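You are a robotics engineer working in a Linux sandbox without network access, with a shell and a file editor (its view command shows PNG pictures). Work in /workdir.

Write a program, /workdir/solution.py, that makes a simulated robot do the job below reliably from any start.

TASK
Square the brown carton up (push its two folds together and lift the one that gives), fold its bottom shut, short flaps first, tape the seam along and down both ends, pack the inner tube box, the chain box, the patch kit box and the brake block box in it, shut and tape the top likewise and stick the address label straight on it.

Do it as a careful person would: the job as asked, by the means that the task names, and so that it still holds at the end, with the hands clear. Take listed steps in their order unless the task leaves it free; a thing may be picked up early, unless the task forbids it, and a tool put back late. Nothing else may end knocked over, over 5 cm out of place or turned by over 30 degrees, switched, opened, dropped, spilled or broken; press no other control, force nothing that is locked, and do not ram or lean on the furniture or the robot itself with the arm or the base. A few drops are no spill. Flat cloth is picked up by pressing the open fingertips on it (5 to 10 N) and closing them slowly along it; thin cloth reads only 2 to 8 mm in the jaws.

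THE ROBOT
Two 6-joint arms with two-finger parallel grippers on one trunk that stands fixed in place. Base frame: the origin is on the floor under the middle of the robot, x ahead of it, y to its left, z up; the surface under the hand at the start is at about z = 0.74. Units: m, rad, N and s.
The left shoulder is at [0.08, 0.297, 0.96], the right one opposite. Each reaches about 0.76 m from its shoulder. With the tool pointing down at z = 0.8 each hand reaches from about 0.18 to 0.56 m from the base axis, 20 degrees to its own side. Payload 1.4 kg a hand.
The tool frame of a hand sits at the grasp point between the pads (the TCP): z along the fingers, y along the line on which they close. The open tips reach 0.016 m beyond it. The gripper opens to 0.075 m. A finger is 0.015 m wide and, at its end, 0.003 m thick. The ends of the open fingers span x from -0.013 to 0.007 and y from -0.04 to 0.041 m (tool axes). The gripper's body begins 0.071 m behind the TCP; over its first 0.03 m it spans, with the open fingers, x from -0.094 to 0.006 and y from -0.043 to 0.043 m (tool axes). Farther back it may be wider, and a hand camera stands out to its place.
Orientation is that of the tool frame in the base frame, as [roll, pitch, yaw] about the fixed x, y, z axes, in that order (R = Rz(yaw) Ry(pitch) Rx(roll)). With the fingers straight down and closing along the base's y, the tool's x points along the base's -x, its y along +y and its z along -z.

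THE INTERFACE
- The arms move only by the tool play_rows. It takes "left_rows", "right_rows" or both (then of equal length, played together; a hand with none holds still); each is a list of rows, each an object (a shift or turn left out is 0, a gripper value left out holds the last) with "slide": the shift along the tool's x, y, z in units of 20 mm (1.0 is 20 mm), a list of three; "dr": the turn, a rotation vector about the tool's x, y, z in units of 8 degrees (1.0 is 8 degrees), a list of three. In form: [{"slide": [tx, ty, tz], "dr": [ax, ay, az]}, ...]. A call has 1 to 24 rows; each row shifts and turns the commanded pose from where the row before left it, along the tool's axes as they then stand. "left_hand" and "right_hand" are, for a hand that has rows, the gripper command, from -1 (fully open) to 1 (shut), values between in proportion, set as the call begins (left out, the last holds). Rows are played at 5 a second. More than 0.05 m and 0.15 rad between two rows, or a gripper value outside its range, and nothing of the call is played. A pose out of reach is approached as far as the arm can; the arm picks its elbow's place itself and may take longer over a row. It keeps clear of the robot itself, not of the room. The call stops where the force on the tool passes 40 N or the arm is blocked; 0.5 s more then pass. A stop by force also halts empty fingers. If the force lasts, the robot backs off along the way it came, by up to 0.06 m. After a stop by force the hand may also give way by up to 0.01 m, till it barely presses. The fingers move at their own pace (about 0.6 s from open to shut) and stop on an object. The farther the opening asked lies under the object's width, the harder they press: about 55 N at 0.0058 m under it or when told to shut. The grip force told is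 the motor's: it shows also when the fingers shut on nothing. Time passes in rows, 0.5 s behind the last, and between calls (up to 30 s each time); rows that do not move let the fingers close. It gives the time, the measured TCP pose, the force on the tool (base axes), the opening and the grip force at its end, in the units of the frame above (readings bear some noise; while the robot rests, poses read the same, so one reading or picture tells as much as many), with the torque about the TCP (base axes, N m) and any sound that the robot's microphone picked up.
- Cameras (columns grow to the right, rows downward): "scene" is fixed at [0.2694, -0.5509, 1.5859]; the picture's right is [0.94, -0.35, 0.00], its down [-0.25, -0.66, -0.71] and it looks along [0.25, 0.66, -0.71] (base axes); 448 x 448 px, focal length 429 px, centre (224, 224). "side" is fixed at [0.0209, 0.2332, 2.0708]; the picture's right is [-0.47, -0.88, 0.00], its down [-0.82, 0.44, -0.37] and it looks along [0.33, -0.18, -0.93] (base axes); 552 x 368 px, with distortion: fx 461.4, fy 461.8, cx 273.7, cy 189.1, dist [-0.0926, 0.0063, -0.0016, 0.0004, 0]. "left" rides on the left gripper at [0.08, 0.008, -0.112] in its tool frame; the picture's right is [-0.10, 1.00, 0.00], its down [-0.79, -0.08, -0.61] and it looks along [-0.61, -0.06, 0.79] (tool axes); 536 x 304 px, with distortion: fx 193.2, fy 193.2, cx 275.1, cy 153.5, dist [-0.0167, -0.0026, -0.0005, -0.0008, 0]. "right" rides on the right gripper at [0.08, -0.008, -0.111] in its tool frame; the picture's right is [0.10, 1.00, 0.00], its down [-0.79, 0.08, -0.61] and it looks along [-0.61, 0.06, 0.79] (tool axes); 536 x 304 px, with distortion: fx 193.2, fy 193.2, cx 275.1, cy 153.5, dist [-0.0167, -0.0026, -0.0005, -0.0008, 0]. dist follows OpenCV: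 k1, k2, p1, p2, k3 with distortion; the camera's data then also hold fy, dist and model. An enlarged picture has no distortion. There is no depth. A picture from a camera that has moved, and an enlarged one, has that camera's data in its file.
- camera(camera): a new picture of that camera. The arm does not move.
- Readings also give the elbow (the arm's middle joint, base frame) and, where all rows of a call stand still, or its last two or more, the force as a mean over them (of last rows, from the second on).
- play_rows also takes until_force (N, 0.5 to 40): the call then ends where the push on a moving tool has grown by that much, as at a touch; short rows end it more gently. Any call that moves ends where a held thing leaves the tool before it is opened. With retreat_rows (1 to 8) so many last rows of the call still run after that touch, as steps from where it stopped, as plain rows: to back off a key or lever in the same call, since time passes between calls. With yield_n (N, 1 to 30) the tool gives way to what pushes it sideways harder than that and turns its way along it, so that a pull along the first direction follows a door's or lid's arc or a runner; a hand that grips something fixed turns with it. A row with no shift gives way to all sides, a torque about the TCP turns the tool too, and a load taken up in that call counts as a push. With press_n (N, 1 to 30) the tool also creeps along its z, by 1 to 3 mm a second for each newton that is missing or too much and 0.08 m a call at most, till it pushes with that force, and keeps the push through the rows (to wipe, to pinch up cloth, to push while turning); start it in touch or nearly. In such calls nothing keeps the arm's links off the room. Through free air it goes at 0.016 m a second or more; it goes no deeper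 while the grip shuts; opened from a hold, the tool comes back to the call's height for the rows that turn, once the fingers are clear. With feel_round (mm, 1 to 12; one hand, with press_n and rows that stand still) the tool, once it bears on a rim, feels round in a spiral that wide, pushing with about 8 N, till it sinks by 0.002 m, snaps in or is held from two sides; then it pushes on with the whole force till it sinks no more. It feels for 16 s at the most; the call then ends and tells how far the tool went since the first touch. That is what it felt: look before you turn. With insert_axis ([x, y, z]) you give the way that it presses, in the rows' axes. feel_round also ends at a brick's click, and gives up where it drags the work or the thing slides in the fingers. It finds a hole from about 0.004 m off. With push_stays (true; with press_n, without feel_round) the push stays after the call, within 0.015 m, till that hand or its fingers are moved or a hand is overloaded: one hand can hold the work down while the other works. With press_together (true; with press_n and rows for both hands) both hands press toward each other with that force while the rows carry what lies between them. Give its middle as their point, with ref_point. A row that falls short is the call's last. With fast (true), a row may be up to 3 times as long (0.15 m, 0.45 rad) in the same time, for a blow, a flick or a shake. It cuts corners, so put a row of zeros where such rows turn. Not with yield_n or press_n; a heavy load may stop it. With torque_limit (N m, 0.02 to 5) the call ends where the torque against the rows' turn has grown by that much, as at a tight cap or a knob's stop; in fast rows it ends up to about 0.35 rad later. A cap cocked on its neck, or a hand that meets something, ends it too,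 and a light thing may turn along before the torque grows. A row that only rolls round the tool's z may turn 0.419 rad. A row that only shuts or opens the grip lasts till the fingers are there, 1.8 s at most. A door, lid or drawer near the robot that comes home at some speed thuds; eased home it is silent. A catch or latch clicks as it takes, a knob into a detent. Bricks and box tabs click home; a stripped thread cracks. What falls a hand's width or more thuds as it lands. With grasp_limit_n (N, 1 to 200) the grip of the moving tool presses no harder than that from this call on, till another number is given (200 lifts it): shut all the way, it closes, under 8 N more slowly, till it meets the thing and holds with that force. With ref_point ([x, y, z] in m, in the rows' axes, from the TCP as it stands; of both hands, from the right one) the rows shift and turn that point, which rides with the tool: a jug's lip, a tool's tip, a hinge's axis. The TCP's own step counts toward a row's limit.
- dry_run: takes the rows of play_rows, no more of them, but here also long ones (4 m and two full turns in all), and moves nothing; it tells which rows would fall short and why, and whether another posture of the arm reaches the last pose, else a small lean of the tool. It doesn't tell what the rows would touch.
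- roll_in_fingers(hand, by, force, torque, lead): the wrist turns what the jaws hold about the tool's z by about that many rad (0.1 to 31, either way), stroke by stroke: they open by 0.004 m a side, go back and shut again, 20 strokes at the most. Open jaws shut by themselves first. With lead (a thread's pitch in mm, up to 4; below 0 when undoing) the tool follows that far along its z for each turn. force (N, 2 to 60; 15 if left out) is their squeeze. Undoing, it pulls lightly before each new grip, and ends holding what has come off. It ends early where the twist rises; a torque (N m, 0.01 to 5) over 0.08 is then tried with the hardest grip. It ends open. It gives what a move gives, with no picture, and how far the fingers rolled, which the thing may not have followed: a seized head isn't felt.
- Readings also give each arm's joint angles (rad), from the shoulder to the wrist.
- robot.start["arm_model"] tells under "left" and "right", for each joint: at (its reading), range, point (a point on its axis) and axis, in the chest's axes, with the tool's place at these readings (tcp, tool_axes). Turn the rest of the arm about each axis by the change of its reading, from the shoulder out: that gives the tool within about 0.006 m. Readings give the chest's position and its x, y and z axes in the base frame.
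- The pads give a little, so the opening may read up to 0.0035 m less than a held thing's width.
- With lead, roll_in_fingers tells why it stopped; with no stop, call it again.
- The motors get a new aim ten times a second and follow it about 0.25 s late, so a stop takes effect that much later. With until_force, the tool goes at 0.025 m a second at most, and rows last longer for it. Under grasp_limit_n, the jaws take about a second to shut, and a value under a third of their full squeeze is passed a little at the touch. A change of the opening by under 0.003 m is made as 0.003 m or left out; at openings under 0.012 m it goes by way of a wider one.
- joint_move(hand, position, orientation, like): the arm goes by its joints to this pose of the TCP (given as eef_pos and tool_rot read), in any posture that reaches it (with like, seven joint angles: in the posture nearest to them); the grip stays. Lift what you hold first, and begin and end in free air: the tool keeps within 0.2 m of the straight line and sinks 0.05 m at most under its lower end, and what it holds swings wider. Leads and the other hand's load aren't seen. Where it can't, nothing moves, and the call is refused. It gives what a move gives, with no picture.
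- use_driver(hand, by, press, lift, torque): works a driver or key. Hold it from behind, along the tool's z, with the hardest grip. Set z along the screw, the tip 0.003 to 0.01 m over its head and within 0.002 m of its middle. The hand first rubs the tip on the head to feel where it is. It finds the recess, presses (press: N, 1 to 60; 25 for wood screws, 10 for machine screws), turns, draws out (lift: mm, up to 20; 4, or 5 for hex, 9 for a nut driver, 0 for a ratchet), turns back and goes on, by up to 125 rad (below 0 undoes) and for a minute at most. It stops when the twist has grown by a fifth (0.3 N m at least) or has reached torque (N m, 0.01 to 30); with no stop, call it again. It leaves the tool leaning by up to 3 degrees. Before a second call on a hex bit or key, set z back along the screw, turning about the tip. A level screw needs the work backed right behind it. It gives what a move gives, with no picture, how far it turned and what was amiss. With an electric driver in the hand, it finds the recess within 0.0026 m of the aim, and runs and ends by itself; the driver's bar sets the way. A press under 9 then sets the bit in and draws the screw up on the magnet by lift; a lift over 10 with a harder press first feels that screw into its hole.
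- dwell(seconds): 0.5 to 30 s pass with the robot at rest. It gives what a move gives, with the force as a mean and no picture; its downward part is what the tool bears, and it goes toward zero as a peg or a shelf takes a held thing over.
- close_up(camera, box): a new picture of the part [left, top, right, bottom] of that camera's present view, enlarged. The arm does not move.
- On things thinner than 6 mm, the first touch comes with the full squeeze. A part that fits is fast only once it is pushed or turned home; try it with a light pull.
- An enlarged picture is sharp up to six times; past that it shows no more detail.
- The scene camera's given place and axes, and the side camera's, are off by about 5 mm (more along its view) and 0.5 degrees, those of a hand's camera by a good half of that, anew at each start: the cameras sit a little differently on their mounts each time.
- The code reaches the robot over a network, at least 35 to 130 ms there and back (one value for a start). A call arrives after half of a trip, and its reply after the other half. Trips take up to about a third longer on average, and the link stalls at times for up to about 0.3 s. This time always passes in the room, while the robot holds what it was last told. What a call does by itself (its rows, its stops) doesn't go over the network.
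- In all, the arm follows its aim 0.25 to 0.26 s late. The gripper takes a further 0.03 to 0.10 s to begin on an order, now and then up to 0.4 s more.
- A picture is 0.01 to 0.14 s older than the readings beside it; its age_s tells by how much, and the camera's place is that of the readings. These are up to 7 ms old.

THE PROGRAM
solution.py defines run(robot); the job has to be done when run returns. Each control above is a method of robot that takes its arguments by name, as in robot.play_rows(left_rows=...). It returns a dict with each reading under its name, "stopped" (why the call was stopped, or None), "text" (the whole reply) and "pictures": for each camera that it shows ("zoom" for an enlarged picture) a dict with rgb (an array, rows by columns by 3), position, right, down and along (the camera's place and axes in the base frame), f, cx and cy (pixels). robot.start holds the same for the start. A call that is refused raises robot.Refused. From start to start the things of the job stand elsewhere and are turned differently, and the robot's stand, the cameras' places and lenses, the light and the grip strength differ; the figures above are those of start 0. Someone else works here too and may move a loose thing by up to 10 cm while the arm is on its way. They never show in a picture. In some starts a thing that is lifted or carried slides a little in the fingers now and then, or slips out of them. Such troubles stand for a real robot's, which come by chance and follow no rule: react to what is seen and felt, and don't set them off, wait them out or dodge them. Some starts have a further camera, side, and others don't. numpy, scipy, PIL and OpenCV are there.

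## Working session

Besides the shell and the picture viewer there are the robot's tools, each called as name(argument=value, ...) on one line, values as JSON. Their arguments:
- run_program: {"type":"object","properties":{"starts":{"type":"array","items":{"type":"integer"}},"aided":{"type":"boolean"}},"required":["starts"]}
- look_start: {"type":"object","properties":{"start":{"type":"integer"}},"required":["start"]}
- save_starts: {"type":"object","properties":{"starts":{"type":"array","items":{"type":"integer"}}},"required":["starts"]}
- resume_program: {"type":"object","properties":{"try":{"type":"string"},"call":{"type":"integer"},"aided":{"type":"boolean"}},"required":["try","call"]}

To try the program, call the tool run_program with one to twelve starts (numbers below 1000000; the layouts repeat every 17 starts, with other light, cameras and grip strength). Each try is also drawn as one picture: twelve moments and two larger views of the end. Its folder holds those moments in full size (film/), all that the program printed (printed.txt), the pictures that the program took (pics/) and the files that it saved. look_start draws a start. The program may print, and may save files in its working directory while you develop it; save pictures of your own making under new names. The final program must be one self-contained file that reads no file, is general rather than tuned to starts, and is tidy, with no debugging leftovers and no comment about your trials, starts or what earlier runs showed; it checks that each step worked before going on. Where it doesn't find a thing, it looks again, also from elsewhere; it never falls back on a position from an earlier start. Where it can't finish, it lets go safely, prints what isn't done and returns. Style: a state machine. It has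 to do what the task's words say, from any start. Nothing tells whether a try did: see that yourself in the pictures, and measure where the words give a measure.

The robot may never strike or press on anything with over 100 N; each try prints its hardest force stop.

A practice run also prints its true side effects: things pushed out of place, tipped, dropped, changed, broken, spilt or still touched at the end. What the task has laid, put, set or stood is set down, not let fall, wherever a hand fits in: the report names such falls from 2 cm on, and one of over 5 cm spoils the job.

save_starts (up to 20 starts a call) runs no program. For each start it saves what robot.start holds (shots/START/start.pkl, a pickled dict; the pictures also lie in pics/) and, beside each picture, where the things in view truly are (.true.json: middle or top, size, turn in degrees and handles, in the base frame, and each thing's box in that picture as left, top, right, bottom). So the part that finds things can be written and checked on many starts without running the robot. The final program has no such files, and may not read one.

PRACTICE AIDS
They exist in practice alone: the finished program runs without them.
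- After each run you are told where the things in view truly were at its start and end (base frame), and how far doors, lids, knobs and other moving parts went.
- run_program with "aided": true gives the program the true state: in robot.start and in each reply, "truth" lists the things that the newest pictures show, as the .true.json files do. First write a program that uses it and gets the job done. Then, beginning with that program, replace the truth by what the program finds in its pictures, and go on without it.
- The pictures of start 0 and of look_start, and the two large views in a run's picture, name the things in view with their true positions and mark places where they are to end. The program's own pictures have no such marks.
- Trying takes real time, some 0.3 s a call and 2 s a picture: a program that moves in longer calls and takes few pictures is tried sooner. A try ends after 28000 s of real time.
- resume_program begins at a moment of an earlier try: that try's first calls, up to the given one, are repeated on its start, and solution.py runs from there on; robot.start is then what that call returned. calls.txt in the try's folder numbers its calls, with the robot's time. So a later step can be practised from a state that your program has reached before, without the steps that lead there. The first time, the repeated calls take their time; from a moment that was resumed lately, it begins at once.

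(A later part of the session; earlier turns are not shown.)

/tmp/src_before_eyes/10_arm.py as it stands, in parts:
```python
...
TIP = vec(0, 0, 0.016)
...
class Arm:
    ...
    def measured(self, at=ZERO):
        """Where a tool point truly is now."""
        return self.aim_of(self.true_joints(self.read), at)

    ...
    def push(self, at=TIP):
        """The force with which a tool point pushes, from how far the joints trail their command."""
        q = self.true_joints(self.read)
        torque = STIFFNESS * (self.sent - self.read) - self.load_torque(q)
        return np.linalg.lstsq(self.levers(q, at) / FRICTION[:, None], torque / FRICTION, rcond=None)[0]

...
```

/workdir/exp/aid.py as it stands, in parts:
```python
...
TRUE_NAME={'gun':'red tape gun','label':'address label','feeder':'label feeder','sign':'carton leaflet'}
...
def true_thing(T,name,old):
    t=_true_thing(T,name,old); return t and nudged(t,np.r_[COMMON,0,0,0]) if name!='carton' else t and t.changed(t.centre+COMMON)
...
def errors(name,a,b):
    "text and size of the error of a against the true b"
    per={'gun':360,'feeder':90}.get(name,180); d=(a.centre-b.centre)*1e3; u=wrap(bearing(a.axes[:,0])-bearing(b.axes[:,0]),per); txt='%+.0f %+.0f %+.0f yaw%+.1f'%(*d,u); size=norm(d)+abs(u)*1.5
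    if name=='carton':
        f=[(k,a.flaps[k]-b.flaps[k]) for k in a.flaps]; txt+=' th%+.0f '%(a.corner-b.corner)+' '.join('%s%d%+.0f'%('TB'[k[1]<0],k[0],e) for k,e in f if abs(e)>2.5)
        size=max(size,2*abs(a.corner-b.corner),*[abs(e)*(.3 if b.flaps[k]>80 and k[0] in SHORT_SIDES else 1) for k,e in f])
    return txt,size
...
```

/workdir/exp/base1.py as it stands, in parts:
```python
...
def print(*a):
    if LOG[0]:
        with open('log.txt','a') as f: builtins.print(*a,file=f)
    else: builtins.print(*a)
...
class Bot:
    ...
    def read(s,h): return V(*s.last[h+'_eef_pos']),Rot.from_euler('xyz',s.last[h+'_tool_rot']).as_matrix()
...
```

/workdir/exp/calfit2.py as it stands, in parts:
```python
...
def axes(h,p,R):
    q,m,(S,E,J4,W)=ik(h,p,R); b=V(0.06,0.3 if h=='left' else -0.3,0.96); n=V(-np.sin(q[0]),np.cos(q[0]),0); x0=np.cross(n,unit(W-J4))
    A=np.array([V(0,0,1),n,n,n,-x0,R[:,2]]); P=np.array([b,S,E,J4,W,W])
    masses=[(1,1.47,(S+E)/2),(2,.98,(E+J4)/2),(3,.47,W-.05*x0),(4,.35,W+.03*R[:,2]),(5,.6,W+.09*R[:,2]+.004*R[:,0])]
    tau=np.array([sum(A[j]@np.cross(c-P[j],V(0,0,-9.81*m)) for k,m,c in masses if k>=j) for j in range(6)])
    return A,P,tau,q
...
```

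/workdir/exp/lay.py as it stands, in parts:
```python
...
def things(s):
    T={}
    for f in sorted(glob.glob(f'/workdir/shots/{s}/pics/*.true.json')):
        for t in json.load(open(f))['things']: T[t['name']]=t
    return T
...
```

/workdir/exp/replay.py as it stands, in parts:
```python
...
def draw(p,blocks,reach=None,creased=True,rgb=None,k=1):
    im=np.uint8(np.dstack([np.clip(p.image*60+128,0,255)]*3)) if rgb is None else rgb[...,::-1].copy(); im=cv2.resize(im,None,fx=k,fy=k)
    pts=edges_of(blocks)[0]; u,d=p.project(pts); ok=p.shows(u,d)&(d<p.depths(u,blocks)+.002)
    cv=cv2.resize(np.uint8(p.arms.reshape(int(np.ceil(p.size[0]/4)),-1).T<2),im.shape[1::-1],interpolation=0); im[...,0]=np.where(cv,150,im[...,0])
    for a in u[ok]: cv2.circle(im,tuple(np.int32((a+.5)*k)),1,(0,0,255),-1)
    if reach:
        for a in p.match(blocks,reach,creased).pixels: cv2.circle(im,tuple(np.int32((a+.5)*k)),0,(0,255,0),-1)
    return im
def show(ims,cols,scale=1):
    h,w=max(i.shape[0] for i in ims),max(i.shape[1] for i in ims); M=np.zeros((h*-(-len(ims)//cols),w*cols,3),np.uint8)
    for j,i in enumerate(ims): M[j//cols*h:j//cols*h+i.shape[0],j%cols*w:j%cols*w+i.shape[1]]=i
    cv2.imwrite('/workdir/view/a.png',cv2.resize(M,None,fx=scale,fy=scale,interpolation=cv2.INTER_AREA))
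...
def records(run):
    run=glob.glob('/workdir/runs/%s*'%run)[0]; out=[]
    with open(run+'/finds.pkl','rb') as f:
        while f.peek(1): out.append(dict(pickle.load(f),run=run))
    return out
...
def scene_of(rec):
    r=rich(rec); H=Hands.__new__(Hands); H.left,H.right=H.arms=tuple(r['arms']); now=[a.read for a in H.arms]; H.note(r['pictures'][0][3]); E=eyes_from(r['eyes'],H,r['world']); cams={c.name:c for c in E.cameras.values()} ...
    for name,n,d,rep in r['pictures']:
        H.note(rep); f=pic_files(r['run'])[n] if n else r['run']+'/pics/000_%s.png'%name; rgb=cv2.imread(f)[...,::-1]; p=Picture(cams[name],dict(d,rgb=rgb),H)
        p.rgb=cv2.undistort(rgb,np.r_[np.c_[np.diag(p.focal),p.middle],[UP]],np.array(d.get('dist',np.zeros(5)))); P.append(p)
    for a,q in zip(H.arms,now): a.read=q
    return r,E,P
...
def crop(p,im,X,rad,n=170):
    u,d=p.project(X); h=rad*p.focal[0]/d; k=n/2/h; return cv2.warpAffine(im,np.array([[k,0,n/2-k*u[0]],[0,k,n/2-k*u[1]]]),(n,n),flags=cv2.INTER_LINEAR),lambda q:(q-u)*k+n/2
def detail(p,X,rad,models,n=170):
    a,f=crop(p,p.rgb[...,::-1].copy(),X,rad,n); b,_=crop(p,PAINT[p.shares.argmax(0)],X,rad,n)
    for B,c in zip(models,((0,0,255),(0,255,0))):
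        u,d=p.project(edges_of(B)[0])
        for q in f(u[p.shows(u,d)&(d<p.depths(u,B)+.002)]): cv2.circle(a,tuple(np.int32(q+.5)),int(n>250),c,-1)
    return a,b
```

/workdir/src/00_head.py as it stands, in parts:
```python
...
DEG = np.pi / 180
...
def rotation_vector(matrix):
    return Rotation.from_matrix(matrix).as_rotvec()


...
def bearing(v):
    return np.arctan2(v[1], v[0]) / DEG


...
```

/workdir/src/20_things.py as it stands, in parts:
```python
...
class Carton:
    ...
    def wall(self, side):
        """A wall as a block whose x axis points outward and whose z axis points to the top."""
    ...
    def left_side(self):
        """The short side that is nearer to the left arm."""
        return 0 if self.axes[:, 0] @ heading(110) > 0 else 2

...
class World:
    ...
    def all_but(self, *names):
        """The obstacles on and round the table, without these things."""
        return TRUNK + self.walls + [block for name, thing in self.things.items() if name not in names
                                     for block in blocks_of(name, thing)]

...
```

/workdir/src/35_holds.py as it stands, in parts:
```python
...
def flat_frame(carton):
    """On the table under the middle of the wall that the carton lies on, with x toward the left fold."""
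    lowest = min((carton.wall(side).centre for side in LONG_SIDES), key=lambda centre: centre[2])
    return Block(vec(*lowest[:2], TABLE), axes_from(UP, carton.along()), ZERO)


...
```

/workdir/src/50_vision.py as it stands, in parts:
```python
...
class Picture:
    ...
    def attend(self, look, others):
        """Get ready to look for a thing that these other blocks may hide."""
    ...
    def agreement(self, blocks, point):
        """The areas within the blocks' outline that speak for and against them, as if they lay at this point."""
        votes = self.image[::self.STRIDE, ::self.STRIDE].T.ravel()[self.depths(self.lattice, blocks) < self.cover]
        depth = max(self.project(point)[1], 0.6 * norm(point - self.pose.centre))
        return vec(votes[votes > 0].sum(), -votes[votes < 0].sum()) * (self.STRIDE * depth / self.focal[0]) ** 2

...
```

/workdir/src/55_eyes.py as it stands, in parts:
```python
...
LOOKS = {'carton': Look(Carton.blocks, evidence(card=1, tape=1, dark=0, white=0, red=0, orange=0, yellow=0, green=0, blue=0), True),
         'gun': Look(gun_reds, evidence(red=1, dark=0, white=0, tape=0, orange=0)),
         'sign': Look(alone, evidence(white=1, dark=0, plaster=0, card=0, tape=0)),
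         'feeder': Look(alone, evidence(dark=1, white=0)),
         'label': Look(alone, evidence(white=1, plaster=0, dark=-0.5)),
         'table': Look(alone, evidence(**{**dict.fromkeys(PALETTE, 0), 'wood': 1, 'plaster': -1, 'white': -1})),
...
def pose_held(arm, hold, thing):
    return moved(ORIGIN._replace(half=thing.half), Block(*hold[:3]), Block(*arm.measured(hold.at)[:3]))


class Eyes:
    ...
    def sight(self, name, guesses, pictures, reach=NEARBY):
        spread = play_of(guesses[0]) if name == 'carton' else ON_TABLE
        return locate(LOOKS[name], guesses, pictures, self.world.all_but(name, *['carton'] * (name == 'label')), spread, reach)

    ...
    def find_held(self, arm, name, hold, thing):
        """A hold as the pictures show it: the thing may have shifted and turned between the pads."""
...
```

View /workdir/view/a.png

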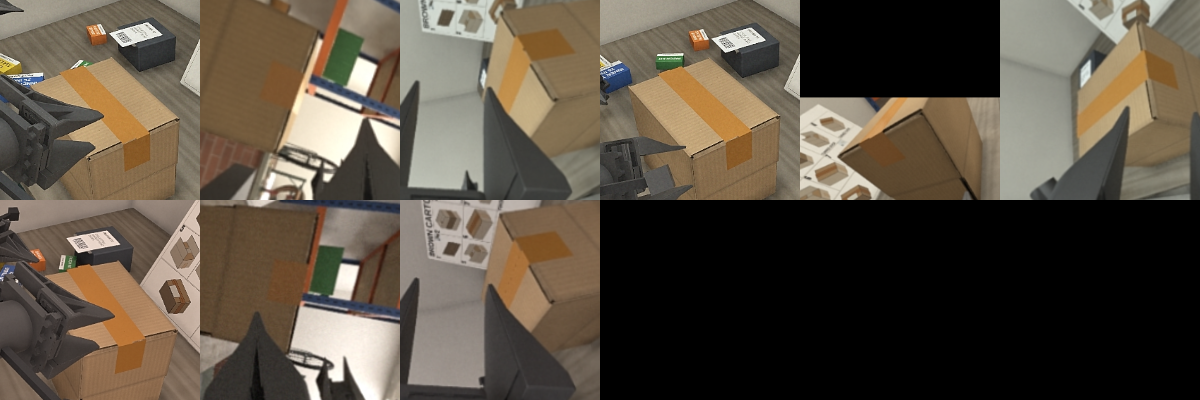

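```bash
cd /workdir; sed -n '59,70p;84,92p;103,114p;190,200p' runs/094_start101/log.txt | cut -c1-170; sed -n '77,88p;104,113p' runs/094_start103/log.txt | cut -c1-170
```

```text
#335 take_gun gun [ 0.496 -0.494  0.769] 36 | off 1 slr 0.88/0.04 1s -2 +0 +0 yaw+2.2 
#348 tape carton 0.399 -0.086 0.871 u87 z-1.00 th89 B0=90 T1=4 B1=90 T2=-3 B2=90 B3=90 | off 2 sl 3.40/0.09 1s +2 +5 -1 yaw+0.3 th-1  
#351 held gun slid [ 1. -2. -1.] [-0.1 -0.4 -0.9] +1 -4 +0 yaw-4.5 tilt-0.5 | +1 -0 +1 yaw-6.6 tilt-0.9 |
   #353 None ['heard: rip, rip']
#359 tape carton 0.417 0.007 0.871 u83 z-1.00 th89 B0=90 T1=4 B1=90 B2=90 B3=90 | off 115 sl 2.17/0.08 1s +15 -0 -1 yaw-9.5 th+1 B1-5 T2-4 <<<<29
   #360 None ['heard: snap']
   #362 None ['right hand out of reach, approached as far as the arm can: row 1 (row 1: the arm is stretched; short by 0.008 m and 0.035 rad)']
TROUBLE a move was cut short: out of reach #364 ['tape:2151', 'move:1152']
l [0.273 0.303 1.19 ] err [0 0 0] dq [0. 0. 0. 0. 0. 0.] F [0. 0. 0.] w 0.0000
r [0.443 0.223 1.057] err [0 0 0] dq [0. 0. 0. 0. 0. 0.] F [-0.   0.  -1.9] w 0.0219
=== #364 take_stock t=703 cpu=114 
#370 held gun slid [ 1. -1. -1.] [-0.1  0.3 -0.2] -2 -1 +1 yaw-0.1 tilt+1.1 | -2 -3 +0 yaw-0.3 tilt+1.0 |
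#438 take_gun gun [ 0.498 -0.489  0.769] 39 | off 6 slr 0.88/0.04 1s -2 -0 +0 yaw+1.3 
#451 tape carton 0.403 -0.073 0.871 u88 z-1.00 th89 B0=90 B1=90 T2=-2 B2=90 B3=90 | off 2 sl 3.43/0.09 1s +1 +5 -1 yaw+0.3 th-1 T1+3 
#454 held gun slid [-1. -1.  1.] [-0.1  0.2 -0.5] -18 -1 +0 yaw-56.3 tilt-14.9 | -18 +0 -1 yaw-55.4 tilt-14.8 |
   #459 stopped in row 3 (left hand): the force on the tool passed its limit at 40 N (the readings are from after the stop); the commanded pose is now the measured one []
TROUBLE a move was cut short: stopped in row 3 (left hand): the force on the tool passed its limit at 40 N (the readings are from after the stop); the commanded pose is n
l [0.408 0.009 0.94 ] err [0 0 0] dq [-0.  -0.   0.1 -0.   0.  -0. ] F [ 0.  -0.  -0.1] w 0.0462
r [ 0.404 -0.157  1.07 ] err [0 0 0] dq [0. 0. 0. 0. 0. 0.] F [ 0.2  0.2 -1.7] w 0.0219
=== #461 take_stock t=888 cpu=138 
#468 held gun slid [ 1. -1. -1.] [-0.3 -3.2 -2. ] -2 -0 +18 yaw-0.6 tilt-14.5 | +0 -3 +20 yaw-2.6 tilt-11.3 |
#517 take_gun gun [ 0.5   -0.487  0.769] 42 | off 2 slr 1.04/0.03 0s -2 -0 +0 yaw+1.2 
#528 tape carton 0.404 -0.067 0.871 u89 z-1.00 th89 B0=90 T1=4 B1=90 B2=90 B3=90 | off 3 sl 3.38/0.11 0s +1 +4 -1 yaw+0.4 th-1  
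#531 held gun slid [ 0.  0. -3.] [-0.   3.3  0.1] -6 +1 -2 yaw-23.7 tilt-4.5 | +0 +1 -1 yaw-7.2 tilt-1.2 |
   #536 None ['heard: rip, rip, rip']
   #537 None ['heard: rip']
#542 tape carton 0.404 -0.068 0.871 u89 z-1.00 th89 B0=90 T1=4 B1=90 B2=90 B3=90 | off 3 sl 2.77/0.04 0s +3 +4 -1 yaw-0.1 th-1 T2-3 
   #543 None ['heard: rip, rip, rip, rip']
   #544 None ['heard: rip']
#550 tape carton 0.404 -0.068 0.871 u89 z-1.00 th89 B0=90 T1=4 B1=90 B2=90 B3=90 | off 1 sl 4.49/0.03 0s +3 +3 -1 yaw-0.0 th-1 B1-3 
   #552 None ['heard: rip']
   #556 None ['heard: snap']
#559 held gun slid [ 2. -1. -0.] [-0.2  0.1 -0.3] -1 +1 +0 yaw-0.8 tilt-0.7 | -2 -2 +0 yaw-1.1 tilt-0.8 |
#983 take_gun gun [ 0.502 -0.486  0.769] 44 | off 3 slr 1.38/0.15 0s -2 +0 +0 yaw+2.3 
#993 tape carton 0.403 -0.086 0.792 u83 z1.00 th89 T0=90 B0=90 T1=90 B1=90 T2=90 B2=90 T3=90 B3=90 | off 2 sl 2.66/0.11 1s +2 +5 +0 yaw+0.6 th+1  
#996 held gun slid [-0. -1. -2.] [-0.1 -0.6 -0.5] -1 +0 +2 yaw-3.8 tilt-1.0 | +1 +1 +1 yaw-7.0 tilt-1.6 |
   #1000 None ['heard: rip, rip, rip']
   #1002 None ['heard: rip']
#1006 tape carton 0.419 -0.013 0.792 u78 z1.00 th89 T0=90 B0=90 T1=90 B1=90 T2=90 B2=90 T3=90 B3=90 | off 81 sl 1.15/0.02 0s +1 +4 -0 yaw+0.5 th+1  
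   #1007 None ['heard: rip']
#1014 tape carton 0.458 0.173 0.792 u77 z1.00 th89 T0=90 B0=90 T1=90 B1=90 T2=90 B2=90 T3=90 B3=90 | off 191 sl 0.33/0.01 0s +1 +0 +0 yaw-0.5 th+1 T1-3 T3-4 
TROUBLE the left arm would run into the robot #1014 ['tape:2152', 'approach:1814', 'travel:1206']
l [ 0.368 -0.019  0.874] err [-1  0 -1] dq [-0.2 -0.7  0.2 -0.6  0.5  0.2] F [-0.4 -0.8  4. ] w 0.0000
r [0.417 0.048 0.829] err [-19 -27 -28] dq [ 0.1  3.2 -8.3  4.1  0.9 -1.3] F [-0.   0.7  0.7] w 0.0219
#391 take_gun gun [ 0.387 -0.503  0.769] 26 | off 5 slr 0.55/0.03 0s -3 -2 +0 yaw+0.1 
#401 tape carton 0.401 -0.083 0.871 u84 z-1.00 th89 B0=90 T1=6 B1=90 B2=90 B3=90 | off 2 sl 3.54/0.08 1s +0 -0 -1 yaw-1.1 th-0 B3-5 
#404 held gun slid [-5. -1. -3.] [-0.1 -0.5 -0. ] -4 -1 +2 yaw-24.2 tilt-4.8 | -1 -1 -2 yaw-27.0 tilt-5.3 |
   #406 None ['heard: rip, rip, rip']
#412 tape carton 0.420 0.029 0.871 u75 z-1.00 th90 B0=90 T1=6 B1=90 B2=90 B3=90 | off 131 sl 2.23/0.03 1s +2 +2 -1 yaw-0.6 th-0 B3-5 
   #413 None ['heard: snap']
#420 tape carton 0.441 0.168 0.875 u58 z-1.00 th91 B0=90 T1=5 B1=90 T2=-3 B2=90 B3=90 | off 152 sl 1.35/0.36 1s -7 -15 -5 yaw-0.4 th-2 T1+3 B3-12 <<<<18
TROUBLE no posture serves to brace the carton #420 ['tape:2152', 'approach:1812', '<lambda>:2152', 'best_of:572']
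brace_plan left 82 of 2: 1:arm sph43/49 -2mm; 1:arm* sph37/49 -18mm
brace_plan left 87 of 2: 1:arm sph17/49 -20mm; 1:arm* sph23/49 -30mm
=== #420 take_stock t=794 cpu=156 
#428 held gun slid [ 2. -1. -2.] [-0.1  1.   0. ] -3 -1 +6 yaw-0.3 tilt-7.0 | -4 -3 +4 yaw-0.3 tilt-6.1 |
#513 tape carton 0.401 -0.076 0.871 u84 z-1.00 th91 B0=90 T1=4 B1=90 B2=90 B3=90 | off 1 sl 3.50/0.10 1s +2 +0 -1 yaw+0.3 th-0 T1+3 
#516 held gun slid [-3. -0. -2.] [-0.1 -2.2 -0. ] -1 -4 +1 yaw-6.2 tilt-0.8 | -1 -5 -2 yaw-17.4 tilt-2.9 |
   #521 None ['heard: rip, rip, rip, rip']
   #522 None ['heard: rip']
#527 tape carton 0.401 -0.076 0.871 u84 z-1.00 th91 B0=90 T1=7 B1=90 B2=90 B3=90 | off 2 sl 2.83/0.03 0s +3 +0 -1 yaw-0.0 th+0  
   #528 None ['heard: rip, rip, rip']
   #529 None ['heard: rip, rip']
#536 tape carton 0.403 -0.076 0.871 u84 z-1.00 th91 B0=90 T1=6 B1=90 B2=90 B3=90 | off 3 sl 3.38/0.08 0s +3 -1 -1 yaw-0.5 th-0  
   #538 None ['heard: rip, rip']
   #543 None ['heard: snap']
```

```bash
cd /workdir; cat > /tmp/t9.py <<'EOF'
exec(open('/workdir/exp/replay.py').read())
A=[]
for run,ns in (('094_start101',(242,454,531)),('094_start103',(404,))):
  for rec in records(run):
    if rec['kind']=='held' and (rec['n'] in ns or 'box' in rec['name'] and run.endswith('101')):
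        r,E,P=scene_of(rec); arm=getattr(E.hands,r['arm']); pose=pose_held(arm,r['hold'],r['thing']); print(run,r['n'],r['name'],[p.camera.name for p in P])
        for p in P:
            p.attend(LOOKS[r['name']],E.world.all_but())
            if p.camera.arm is arm: A.append(draw(p,LOOKS[r['name']].parts(pose),None,False,p.rgb))
show(A,3,.75)
EOF
OMP_NUM_THREADS=1 python3 /tmp/t9.py; grep "held .*box" runs/094_start101/log.txt runs/092*/log.txt | cut -c18-200
```

```text
094_start101 242 gun ['scene', 'left', 'right']
094_start101 454 gun ['scene', 'left', 'right']
094_start101 531 gun ['scene', 'left', 'right']
094_start101 635 inner tube box ['scene', 'left', 'right']
094_start101 665 chain box ['scene', 'left']
094_start101 698 chain box ['scene', 'left', 'right']
094_start101 734 patch kit box ['scene', 'left', 'right']
094_start101 777 brake block box ['scene', 'left']
094_start101 808 brake block box ['scene', 'left', 'right']
094_start103 404 gun ['scene', 'left', 'right']
/log.txt:#635 held inner tube box slid [  2.  -2. -10.] [ 0.3  6.8 -0.2] -0 +9 +9 yaw-1.7 tilt-4.7 | +2 -1 -0 yaw-1.8 tilt+1.5 |
/log.txt:#665 held chain box slid [-0. -0. -0.] [-0.  -0.3 -0. ] +1 +1 +0 yaw-0.0 tilt-0.6 | +1 +1 +0 yaw-0.1 tilt-0.5 |
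/log.txt:#698 held chain box slid [-3.  0.  0.] [-0.1  1.9  0.2] -1 +5 +1 yaw+0.7 tilt-1.6 | -1 +2 -1 yaw+0.8 tilt+0.3 |
/log.txt:#734 held patch kit box slid [-1. -1. -1.] [-0.   0.2 -0. ] -1 -1 +3 yaw-1.2 tilt+0.5 | +0 -2 +2 yaw-1.2 tilt+0.7 |
/log.txt:#777 held brake block box slid [0. 0. 0.] [0. 0. 0.] -3 +6 -2 yaw+0.1 tilt-0.5 | -3 +6 -2 yaw+0.1 tilt-0.5 |
/log.txt:#808 held brake block box slid [ 0. -0. -0.] [-0. -0.  0.] -1 +3 -2 yaw-0.0 tilt+0.2 | -1 +3 -2 yaw-0.0 tilt+0.2 |
og.txt:#382 held inner tube box slid [ 2.  1. -8.] [ 0.3 -0.5  0.4] +5 +6 +2 yaw-0.9 tilt-0.7 | +3 -1 -3 yaw-0.4 tilt-0.8 |
og.txt:#414 held chain box slid [-1. -0. -1.] [-0.   0.   0.1] +4 +2 +2 yaw-1.4 tilt-0.7 | +3 +2 -0 yaw-1.3 tilt-0.8 |
og.txt:#446 held chain box slid [-1.  1.  3.] [ 0.  -0.7  0.5] -0 +4 -2 yaw-0.6 tilt-0.7 | +1 +2 +0 yaw-0.1 tilt-0.2 |
og.txt:#476 held patch kit box slid [0. 0. 0.] [0. 0. 0.] +2 -0 +1 yaw-0.6 tilt+0.5 | +2 -0 +1 yaw-0.6 tilt+0.5 |
og.txt:#504 held patch kit box slid [0. 0. 0.] [0. 0. 0.] +7 +3 +0 yaw-0.0 tilt-0.8 | +7 +3 +0 yaw-0.0 tilt-0.8 |
og.txt:#532 held brake block box slid [ 0.  1. -0.] [0.1 0.1 0.2] +0 +3 +1 yaw-0.8 tilt-0.5 | +1 +2 +1 yaw-0.6 tilt-0.3 |
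og.txt:#564 held brake block box slid [-1.  0. -0.] [-0.   0.6  0. ] +4 +4 -2 yaw-0.6 tilt-0.7 | +4 +3 -3 yaw-0.6 tilt-0.4 |
```

View /workdir/view/a.png

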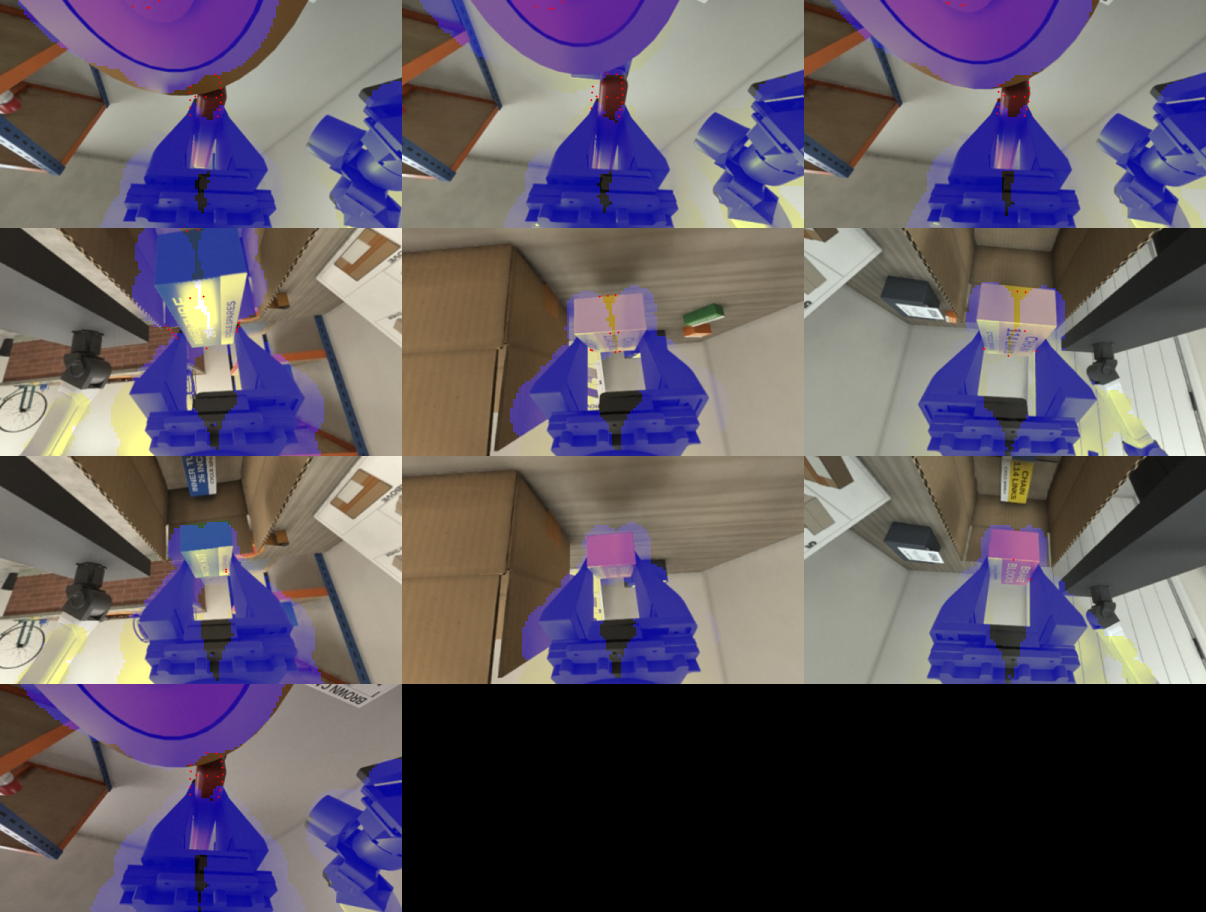

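```bash
cd /workdir; cp -r src src_094; cat tools/ed.py; cat > /tmp/t9.py <<'EOF'
exec(open('/workdir/exp/replay.py').read())
A=[]
for run in sys.argv[2:]:
  for rec in records(run):
    if rec['kind']=='held' and sys.argv[1] in rec['name']:
        for a in rec['arms']: a[2]['cargo']=np.zeros((0,4))
        r,E,P=scene_of(rec); arm=getattr(E.hands,r['arm']); E.glance=lambda *a:P; name=r['name']; t0=time.time(); hold=r['hold']; new=E.find_held(arm,name,hold,r['thing']); t=r['truth'].get(TRUE_NAME.get(name,name)); a,b=(pose_held(arm,h,r['thing']) for h in(hold,new))
        print(run[-3:],r['n'],name[:5],'%.1fs'%(time.time()-t0),((new.point-hold.point)@hold.axes*1e3).round(),(rotation_vector(hold.axes.T@new.axes)/DEG).round(1),*(['%s tilt%+.1f |'%(errors(name,p,true_thing(r['truth'],name,p))[0].split('yaw')[0],np.arccos(min(1,p.axes[2,2]))/DEG-t['tilt']) for p in(a,b)] if t else []))
        for p in P:
            if p.camera.arm is arm and len(A)<6 and r['n'] in eval(os.environ.get('N','()')): A.append(draw(p,LOOKS[r['name']].parts(b),.003,False,p.rgb))
A and show(A,3,.75)
EOF
OMP_NUM_THREADS=1 N="(64,242,454)" python3 /tmp/t9.py gun 094_start101 094_start103 094_start100
```

```text
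def sub(f,a,b,n=1):
    import glob
    f=glob.glob('/workdir/src/%s*'%f)[0] if f.isdigit() else '/workdir/'+f
    s=open(f).read(); assert a in s,(f,a); assert n!=1 or s.count(a)==1,('many',a); open(f,'w').write(s.replace(a,b))
def between(f,a,b,new):
    import glob
    f=glob.glob('/workdir/src/%s*'%f)[0] if f.isdigit() else '/workdir/'+f
    s=open(f).read(); i=s.index(a); j=s.index(b,i+1) if b else len(s); open(f,'w').write(s[:i]+new+s[j:])
101 64 gun 0.1s [ 3. -1. -6.] [-0.4  0.8 -0.1] -1 -1 +0  tilt+0.4 | +1 +2 -5  tilt+0.7 |
101 242 gun 0.2s [ 1. -3. -3.] [ 0.7  0.4 -1.5] -0 -4 +0  tilt-0.7 | +3 +0 +1  tilt-0.5 |
101 272 gun 0.1s [ 2. -0. -1.] [0.7 0.6 0.3] -0 -1 -2  tilt+0.8 | -2 -2 -3  tilt+1.3 |
101 351 gun 0.1s [ 2. -3. -3.] [-0.1  0.7 -1.1] +1 -4 +0  tilt-0.5 | +4 +0 +2  tilt+0.2 |
101 370 gun 0.1s [-2. -1. -4.] [ 1.1 -0.8  0.8] -2 -1 +1  tilt+1.1 | -1 -1 -2  tilt+0.9 |
101 454 gun 0.1s [-2. -1.  5.] [-0.1  7.2  0.1] -18 -1 +0  tilt-14.9 | -15 -1 -3  tilt-7.9 |
101 468 gun 0.1s [ 1.  0. -6.] [0.4 5.9 2.5] -2 -0 +18  tilt-14.5 | -6 -0 +6  tilt-9.5 |
101 531 gun 0.2s [ 1. -0. -5.] [0.  4.9 0.8] -6 +1 -2  tilt-4.5 | +3 +1 +1  tilt+0.4 |
101 559 gun 0.1s [ 1. -2. -3.] [0.8 0.4 0.2] -1 +1 +0  tilt-0.7 | -1 -1 -3  tilt-0.1 |
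101 996 gun 0.2s [-1. -1. -3.] [ 0.4  0.9 -0.3] -1 +0 +2  tilt-1.0 | +4 +1 +1  tilt-0.3 |
103 64 gun 0.1s [ 5. -1. -5.] [ 0.1 -1.2 -1. ] -3 -2 +1  tilt+0.2 | +2 -0 -5  tilt+1.2 |
103 314 gun 0.1s [ 6.  0. -7.] [-0.1 -2.7 -0.7] -6 -0 +2  tilt+0.3 | -0 +1 -9  tilt+2.6 |
103 404 gun 0.2s [-2. -1. -3.] [-0.8  1.5 -1. ] -4 -1 +2  tilt-4.8 | +0 +1 +0  tilt-3.2 |
103 428 gun 0.1s [ 2. -1.  2.] [-0.5  7.5 -0.5] -3 -1 +6  tilt-7.0 | -4 -3 +0  tilt+0.5 |
103 516 gun 0.2s [-3.  0. -3.] [0.1 0.6 0.4] -1 -4 +1  tilt-0.8 | +3 -6 -1  tilt-0.3 |
103 547 gun 0.1s [ 5. -4.  1.] [-0.   3.1 -1.6] -2 +4 +2  tilt-2.1 | -4 -3 +0  tilt+0.8 |
100 64 gun 0.1s [ 3.  0. -4.] [0.  0.5 1. ] -11 +0 +3  tilt+0.5 | -9 +2 -0  tilt+0.5 |
100 397 gun 0.2s [-5. -0.  1.] [-0.1 -0.9 -0.6] -5 +3 +6  tilt-1.5 | -6 +3 +0  tilt-2.3 |
```

View /workdir/view/a.png

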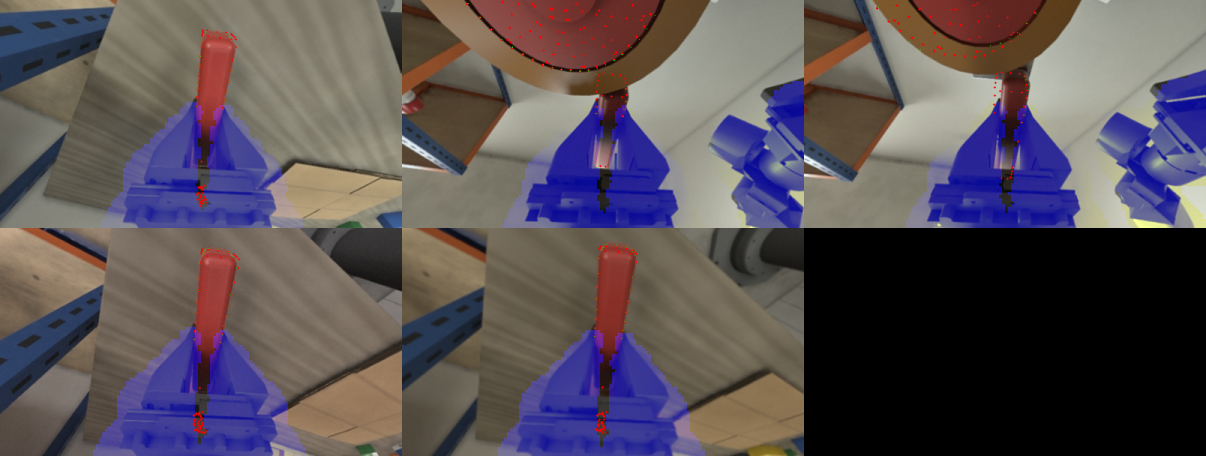

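```bash
cd /workdir; cat > /tmp/t10.py <<'EOF'
exec(open('/workdir/exp/replay.py').read())
A=[]
for rec in records(sys.argv[1]):
    if rec['kind']=='sight' and rec['n'] in eval(sys.argv[2]):
        r,E,P=scene_of(rec); c=E.sight('carton',r['guesses'],P).thing; F=flat_frame(c)
        print(r['n'],*['%s tip %s aim %s F %s |'%(a.name[0],((a.measured(a.aim.at).point-F.centre)@F.axes*1e3).round(1),((a.aim.point-F.centre)@F.axes*1e3).round(1),(a.push(a.aim.at)@F.axes).round()) for a in E.hands.arms])
        for a in E.hands.arms:
            for p in P:
                if p.camera.arm in(a,None) and len(A)<12: A.append(crop(p,p.rgb[...,::-1].copy(),a.measured(TIP).point,.04,260)[0])
show(A,4)
EOF
OMP_NUM_THREADS=1 python3 /tmp/t10.py 094_start100 "(108,122,136,150,164,264,265,266,267)"; grep -n "carton 0" runs/094_start102/log.txt | head -14 | cut -c1-150
```

```text
108 l tip [40.3  3.1 53.8] aim [97.  19.3  4.3] F [0. 0. 1.] | r tip [-207.2   13.3   77.8] aim [-277.7   -5.4   42.6] F [-1.  0.  1.] |
122 l tip [47.2  2.2 40.8] aim [96.9 20.   4.3] F [0. 0. 1.] | r tip [-209.8   13.8   76.7] aim [-277.8   -5.1   44.1] F [-2.  0.  1.] |
136 l tip [48.2  5.2 37.2] aim [93.7 19.9  4.3] F [0. 0. 1.] | r tip [-216.8   11.7   73.7] aim [-280.9   -7.    41.1] F [-1.  0.  1.] |
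150 l tip [50.8  3.5 40.3] aim [96.  18.7  5.8] F [-1.  0. -0.] | r tip [-217.4   -6.8   72.6] aim [-277.1  -24.    42.6] F [-2.  0.  2.] |
164 l tip [56.7  9.3 38.9] aim [103.8  17.5   5.8] F [0. 0. 0.] | r tip [-215.7    2.7   74.1] aim [-271.1   -5.8   44.1] F [-1.  1.  0.] |
264 l tip [106.9  14.4  12.3] aim [115.5  22.8   4.7] F [-16.  -0.   3.] | r tip [-251.2   -0.4   43.2] aim [-259.    -5.4   42.1] F [16.  0.  2.] |
10:#79 slide_flat carton 0.450 -0.070 0.746 u90 z0.00 th2  | off 0 slr 6.14/0.09 1s -6 +2 -0 yaw-0.4 th-0  
11:#83 slide_flat carton 0.420 -0.070 0.746 u91 z0.00 th2  | off 2 slr 6.81/0.09 1s -7 +2 +0 yaw-0.4 th+0  
12:#91 open_up carton 0.420 -0.070 0.747 u91 z0.00 th2  | off 1 slr 6.69/0.08 1s -7 +2 +0 yaw-0.6 th+0  
13:#103 open_up carton 0.422 -0.068 0.764 u90 z0.00 th14  | off 21 slr 5.92/0.15 3s -7 -1 +11 yaw-0.6 th-4  <<<<14
14:#109 open_up carton 0.419 -0.057 0.783 u92 z0.00 th29  | off 7 slr 6.56/0.06 1s -5 +2 -0 yaw-0.1 th-0  
16:#117 square_up carton 0.419 -0.057 0.783 u92 z0.00 th29  | off 1 slr 5.50/0.09 1s -6 +2 -0 yaw-0.4 th-0  
17:#127 square_up carton 0.417 -0.005 0.823 u92 z0.00 th80  | off 11 slr 5.99/0.07 1s +0 +2 -0 yaw-0.2 th-0 T0+3 
19:#136 carry carton 0.417 -0.005 0.823 u92 z0.00 th80 T1=2 | off 6 slr 7.95/0.07 1s -5 +2 +1 yaw+0.1 th-2  
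20:#143 carry carton 0.413 -0.075 0.871 u116 z-1.00 th62 B1=-2 | off 32 slr 7.32/0.30 2s -22 -4 -1 yaw-11.2 th+10 B1-4 B2-3 B3+7 <<<<39
22:#152 carry carton 0.413 -0.075 0.871 u116 z-1.00 th62 B1=-2 | off 5 slr 8.37/0.12 0s -5 +1 -0 yaw-0.3 th+0 B1+3 T2+3 B3+3 
23:#158 carry carton 0.359 -0.079 0.871 u118 z-1.00 th58 B3=3 | off 74 slr 8.55/0.09 2s -3 +1 -0 yaw-0.4 th+1 T2+4 
25:#166 carry carton 0.359 -0.079 0.871 u118 z-1.00 th58  | off 1 slr 8.34/0.15 0s -4 +1 -0 yaw-0.3 th+1 T2+5 
26:#172 carry carton 0.361 -0.080 0.871 u119 z-1.00 th59  | off 72 slr 8.63/0.08 2s -3 +1 -1 yaw-0.4 th+1 T2+3 
28:#178 carry carton 0.361 -0.080 0.871 u119 z-1.00 th59  | off 1 slr 8.34/0.14 0s -4 +2 -1 yaw-0.3 th+1 T2+4 
```

View /workdir/view/a.png

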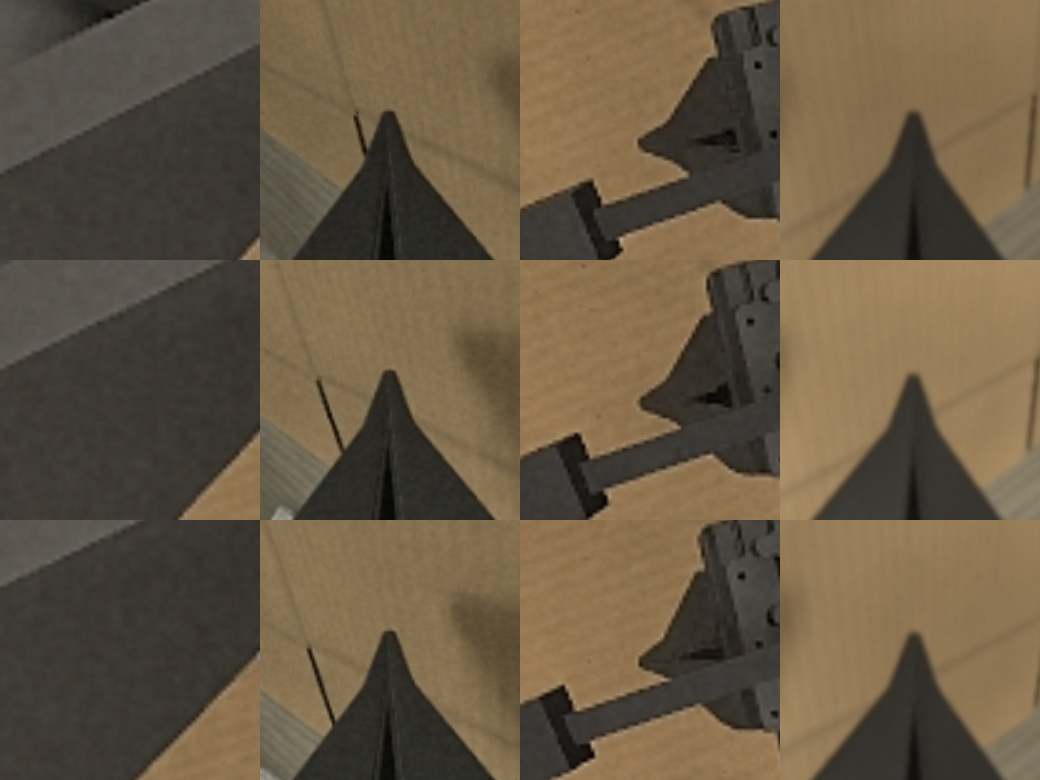

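```bash
cd /workdir; for r in 092_start3 094_start100 094_start101 094_start103; do echo $r; grep -B1 "^===" runs/$r/log.txt | grep "carry carton" | sed 's/ [TB][0-3]=[-0-9]*//g' | cut -c1-80; done; cat > /tmp/t11.py <<'EOF'
exec(open('/workdir/exp/replay.py').read())
for run in ('092','094_start100','094_start101','094_start102','094_start103'):
    rec=[r for r in records(run) if r.get('who')=='carry'][0]; r,E,P=scene_of(rec); W=E.world; c=W.things['carton']=E.sight('carton',r['guesses'],P).thing
    out=[]
    for a in E.hands.arms:
        w=c.wall(c.left_side() if a.side>0 else 2-c.left_side()); n=-w.axes[:,0]; out.append('%s lean %.0f x.n %.2f z %s'%(a.name[0],np.arccos(a.aim.axes[:,2]@n)/DEG,a.aim.axes[:,0]@n,a.aim.axes[:,2].round(2)))
    print(run,'th%.0f'%c.corner,*out)
EOF
OMP_NUM_THREADS=1 python3 /tmp/t11.py
```

```text
092_start3
#175 carry carton 0.393 -0.097 0.871 u87 z-1.00 th77  | off 8 slr 7.64/0.10 0s +
#189 carry carton 0.396 -0.097 0.871 u89 z-1.00 th82 | off 10 slr 8.05/0.07 0s +
#361 carry carton 0.395 -0.100 0.792 u87 z1.00 th89 | off 10 slr 7.17/0.16 1s +1
094_start100
#305 carry carton 0.401 -0.081 0.871 u91 z-1.00 th81 | off 6 slr 7.37/0.09 1s -6
094_start101
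#146 carry carton 0.390 -0.083 0.871 u91 z-1.00 th86 | off 9 slr 8.70/0.13 1s +1
#415 carry carton 0.405 -0.073 0.871 u88 z-1.00 th89 | off 14 slr 5.18/0.04 1s +
#598 carry carton 0.401 -0.080 0.823 u87 z-0.00 th89 | off 3 slr 5.96/0.05 0s +0
#614 carry carton 0.399 -0.080 0.792 u88 z1.00 th89 | off 5 slr 7.68/0.11 0s +1 
094_start103
#145 carry carton 0.386 -0.079 0.871 u95 z-1.00 th72 | off 17 slr 8.01/0.07 1s +
#203 carry carton 0.397 -0.080 0.871 u87 z-1.00 th86 | off 3 slr 6.93/0.09 0s +2
#337 carry carton 0.399 -0.081 0.871 u86 z-1.00 th89 | off 5 slr 5.57/0.14 2s +2
#473 carry carton 0.402 -0.076 0.871 u84 z-1.00 th91 | off 9 slr 5.72/0.10 1s +2
092 th73 l lean 54 x.n 0.34 z [ 0.81 -0.5  -0.29] r lean 64 x.n -0.11 z [ 0.73  0.58 -0.35]
094_start100 th77 l lean 53 x.n 0.33 z [ 0.78 -0.52 -0.36] r lean 61 x.n -0.06 z [ 0.77  0.57 -0.29]
094_start101 th79 l lean 53 x.n 0.04 z [ 0.77 -0.53 -0.36] r lean 61 x.n -0.03 z [ 0.78  0.56 -0.29]
094_start102 th78 l lean 52 x.n 0.32 z [ 0.78 -0.52 -0.36] r lean 61 x.n -0.05 z [ 0.79  0.57 -0.22]
094_start103 th76 l lean 53 x.n 0.35 z [ 0.76 -0.54 -0.36] r lean 63 x.n -0.22 z [ 0.76  0.55 -0.35]
```

```bash
cd /workdir; sed -n 35,42p runs/094_start100/log.txt | cut -c1-150; sed -n 1,5p runs/094_start103/log.txt | cut -c1-150; cat > /tmp/t12.py <<'EOF'
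exec(open('/workdir/exp/replay.py').read())
A=[];B=[]
for run in ('094_start100',):
  R=[r for r in records(run) if r['kind']=='sight' and r['who']=='take_in' and 'brake' in r['name']]
  for rec in R:
    r,E,P=scene_of(rec); s=E.sight(r['name'],r['guesses'],P,*r['args']); S=E.world.things['sign']; print(s.thing.centre,s[1:],'sign',S.centre,bearing(S.axes[:,1]),r['truth'].get('carton leaflet'))
    V=np.array([p.agreement([s.thing],r['guesses'][0].centre) for p in P]); k=np.argsort(-V.sum(1))[:4]; print((V[k]/.0025).round(2).tolist())
    for i in k: a,b=detail(P[i],s.thing.centre,.07,[[s.thing],[S]],150); A.append(a);B.append(b)
show(A+B,len(A))
EOF
OMP_NUM_THREADS=1 python3 /tmp/t12.py
```

```text
=== #210 take_stock t=344 cpu=85 
#231 take_stock carton 0.428 -0.019 0.746 u61 z0.00 th-2 B2=2 | off 16 lslr 19.58/0.15 1s +3 +12 -2 yaw-1.8 th+2  <<<<15
#231 take_stock gun [ 0.473 -0.59   0.769] 29 | off 8 lslr 2.30/0.10 1s  
#231 take_stock inner tube box [0.508 0.217 0.761] -22 | off 130 lslr 4.58/0.01 1s -4 +3 +0 yaw-1.1 
#231 take_stock chain box [0.582 0.133 0.755] -38 | off 108 lslr 3.27/0.33 1s -17 -13 +0 yaw+1.0 <<<<23
#231 take_stock patch kit box [0.573 0.255 0.752] -112 | off 72 lslr 1.59/0.14 1s -5 +2 +0 yaw-0.7 
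#231 take_stock brake block box [0.49  0.3   0.755] 14 | off 9 lslr 1.54/0.35 1s -4 +5 +0 yaw-1.7 <<<<9
=== #231 open_up t=402 cpu=91 
=== #0 survey t=0 cpu=1 
common [-4.756  2.118  0.   ] edge 0.215 wall 0.530 [-0.1 -0.1  0.6 -0.7 -1.4 -0.5] [-0.7 -0.1 -0.   2.3  1.6  1. ]
#48 take_in brake block box [ 0.629 -0.053  0.755] -96 | off 377 slrl 3.80/0.10 3s +167 -399 +0 yaw+0.5 <<<<434
#48 take_in brake block box [0.464 0.343 0.755] -100 | off 9 slrl 4.33/1.00 2s +3 -3 +0 yaw-3.1 <<<<9
=== #48 lay_gun_ready t=105 cpu=56 
[ 0.777 -0.182  0.755] (np.float64(1.483333047035948), np.float64(0.01152759954300559)) sign [ 0.848 -0.209  0.871] 89.34592408477415 None
[[0.23, -0.0], [0.18, 0.0], [0.17, 0.0], [0.17, -0.0]]
[0.489 0.299 0.755] (np.float64(1.7862941461580937), np.float64(0.6673818501206247)) sign [ 0.848 -0.209  0.871] 89.34592408477415 None
[[0.83, 0.11], [0.57, 0.18], [0.12, 0.23], [0.21, 0.06]]
```

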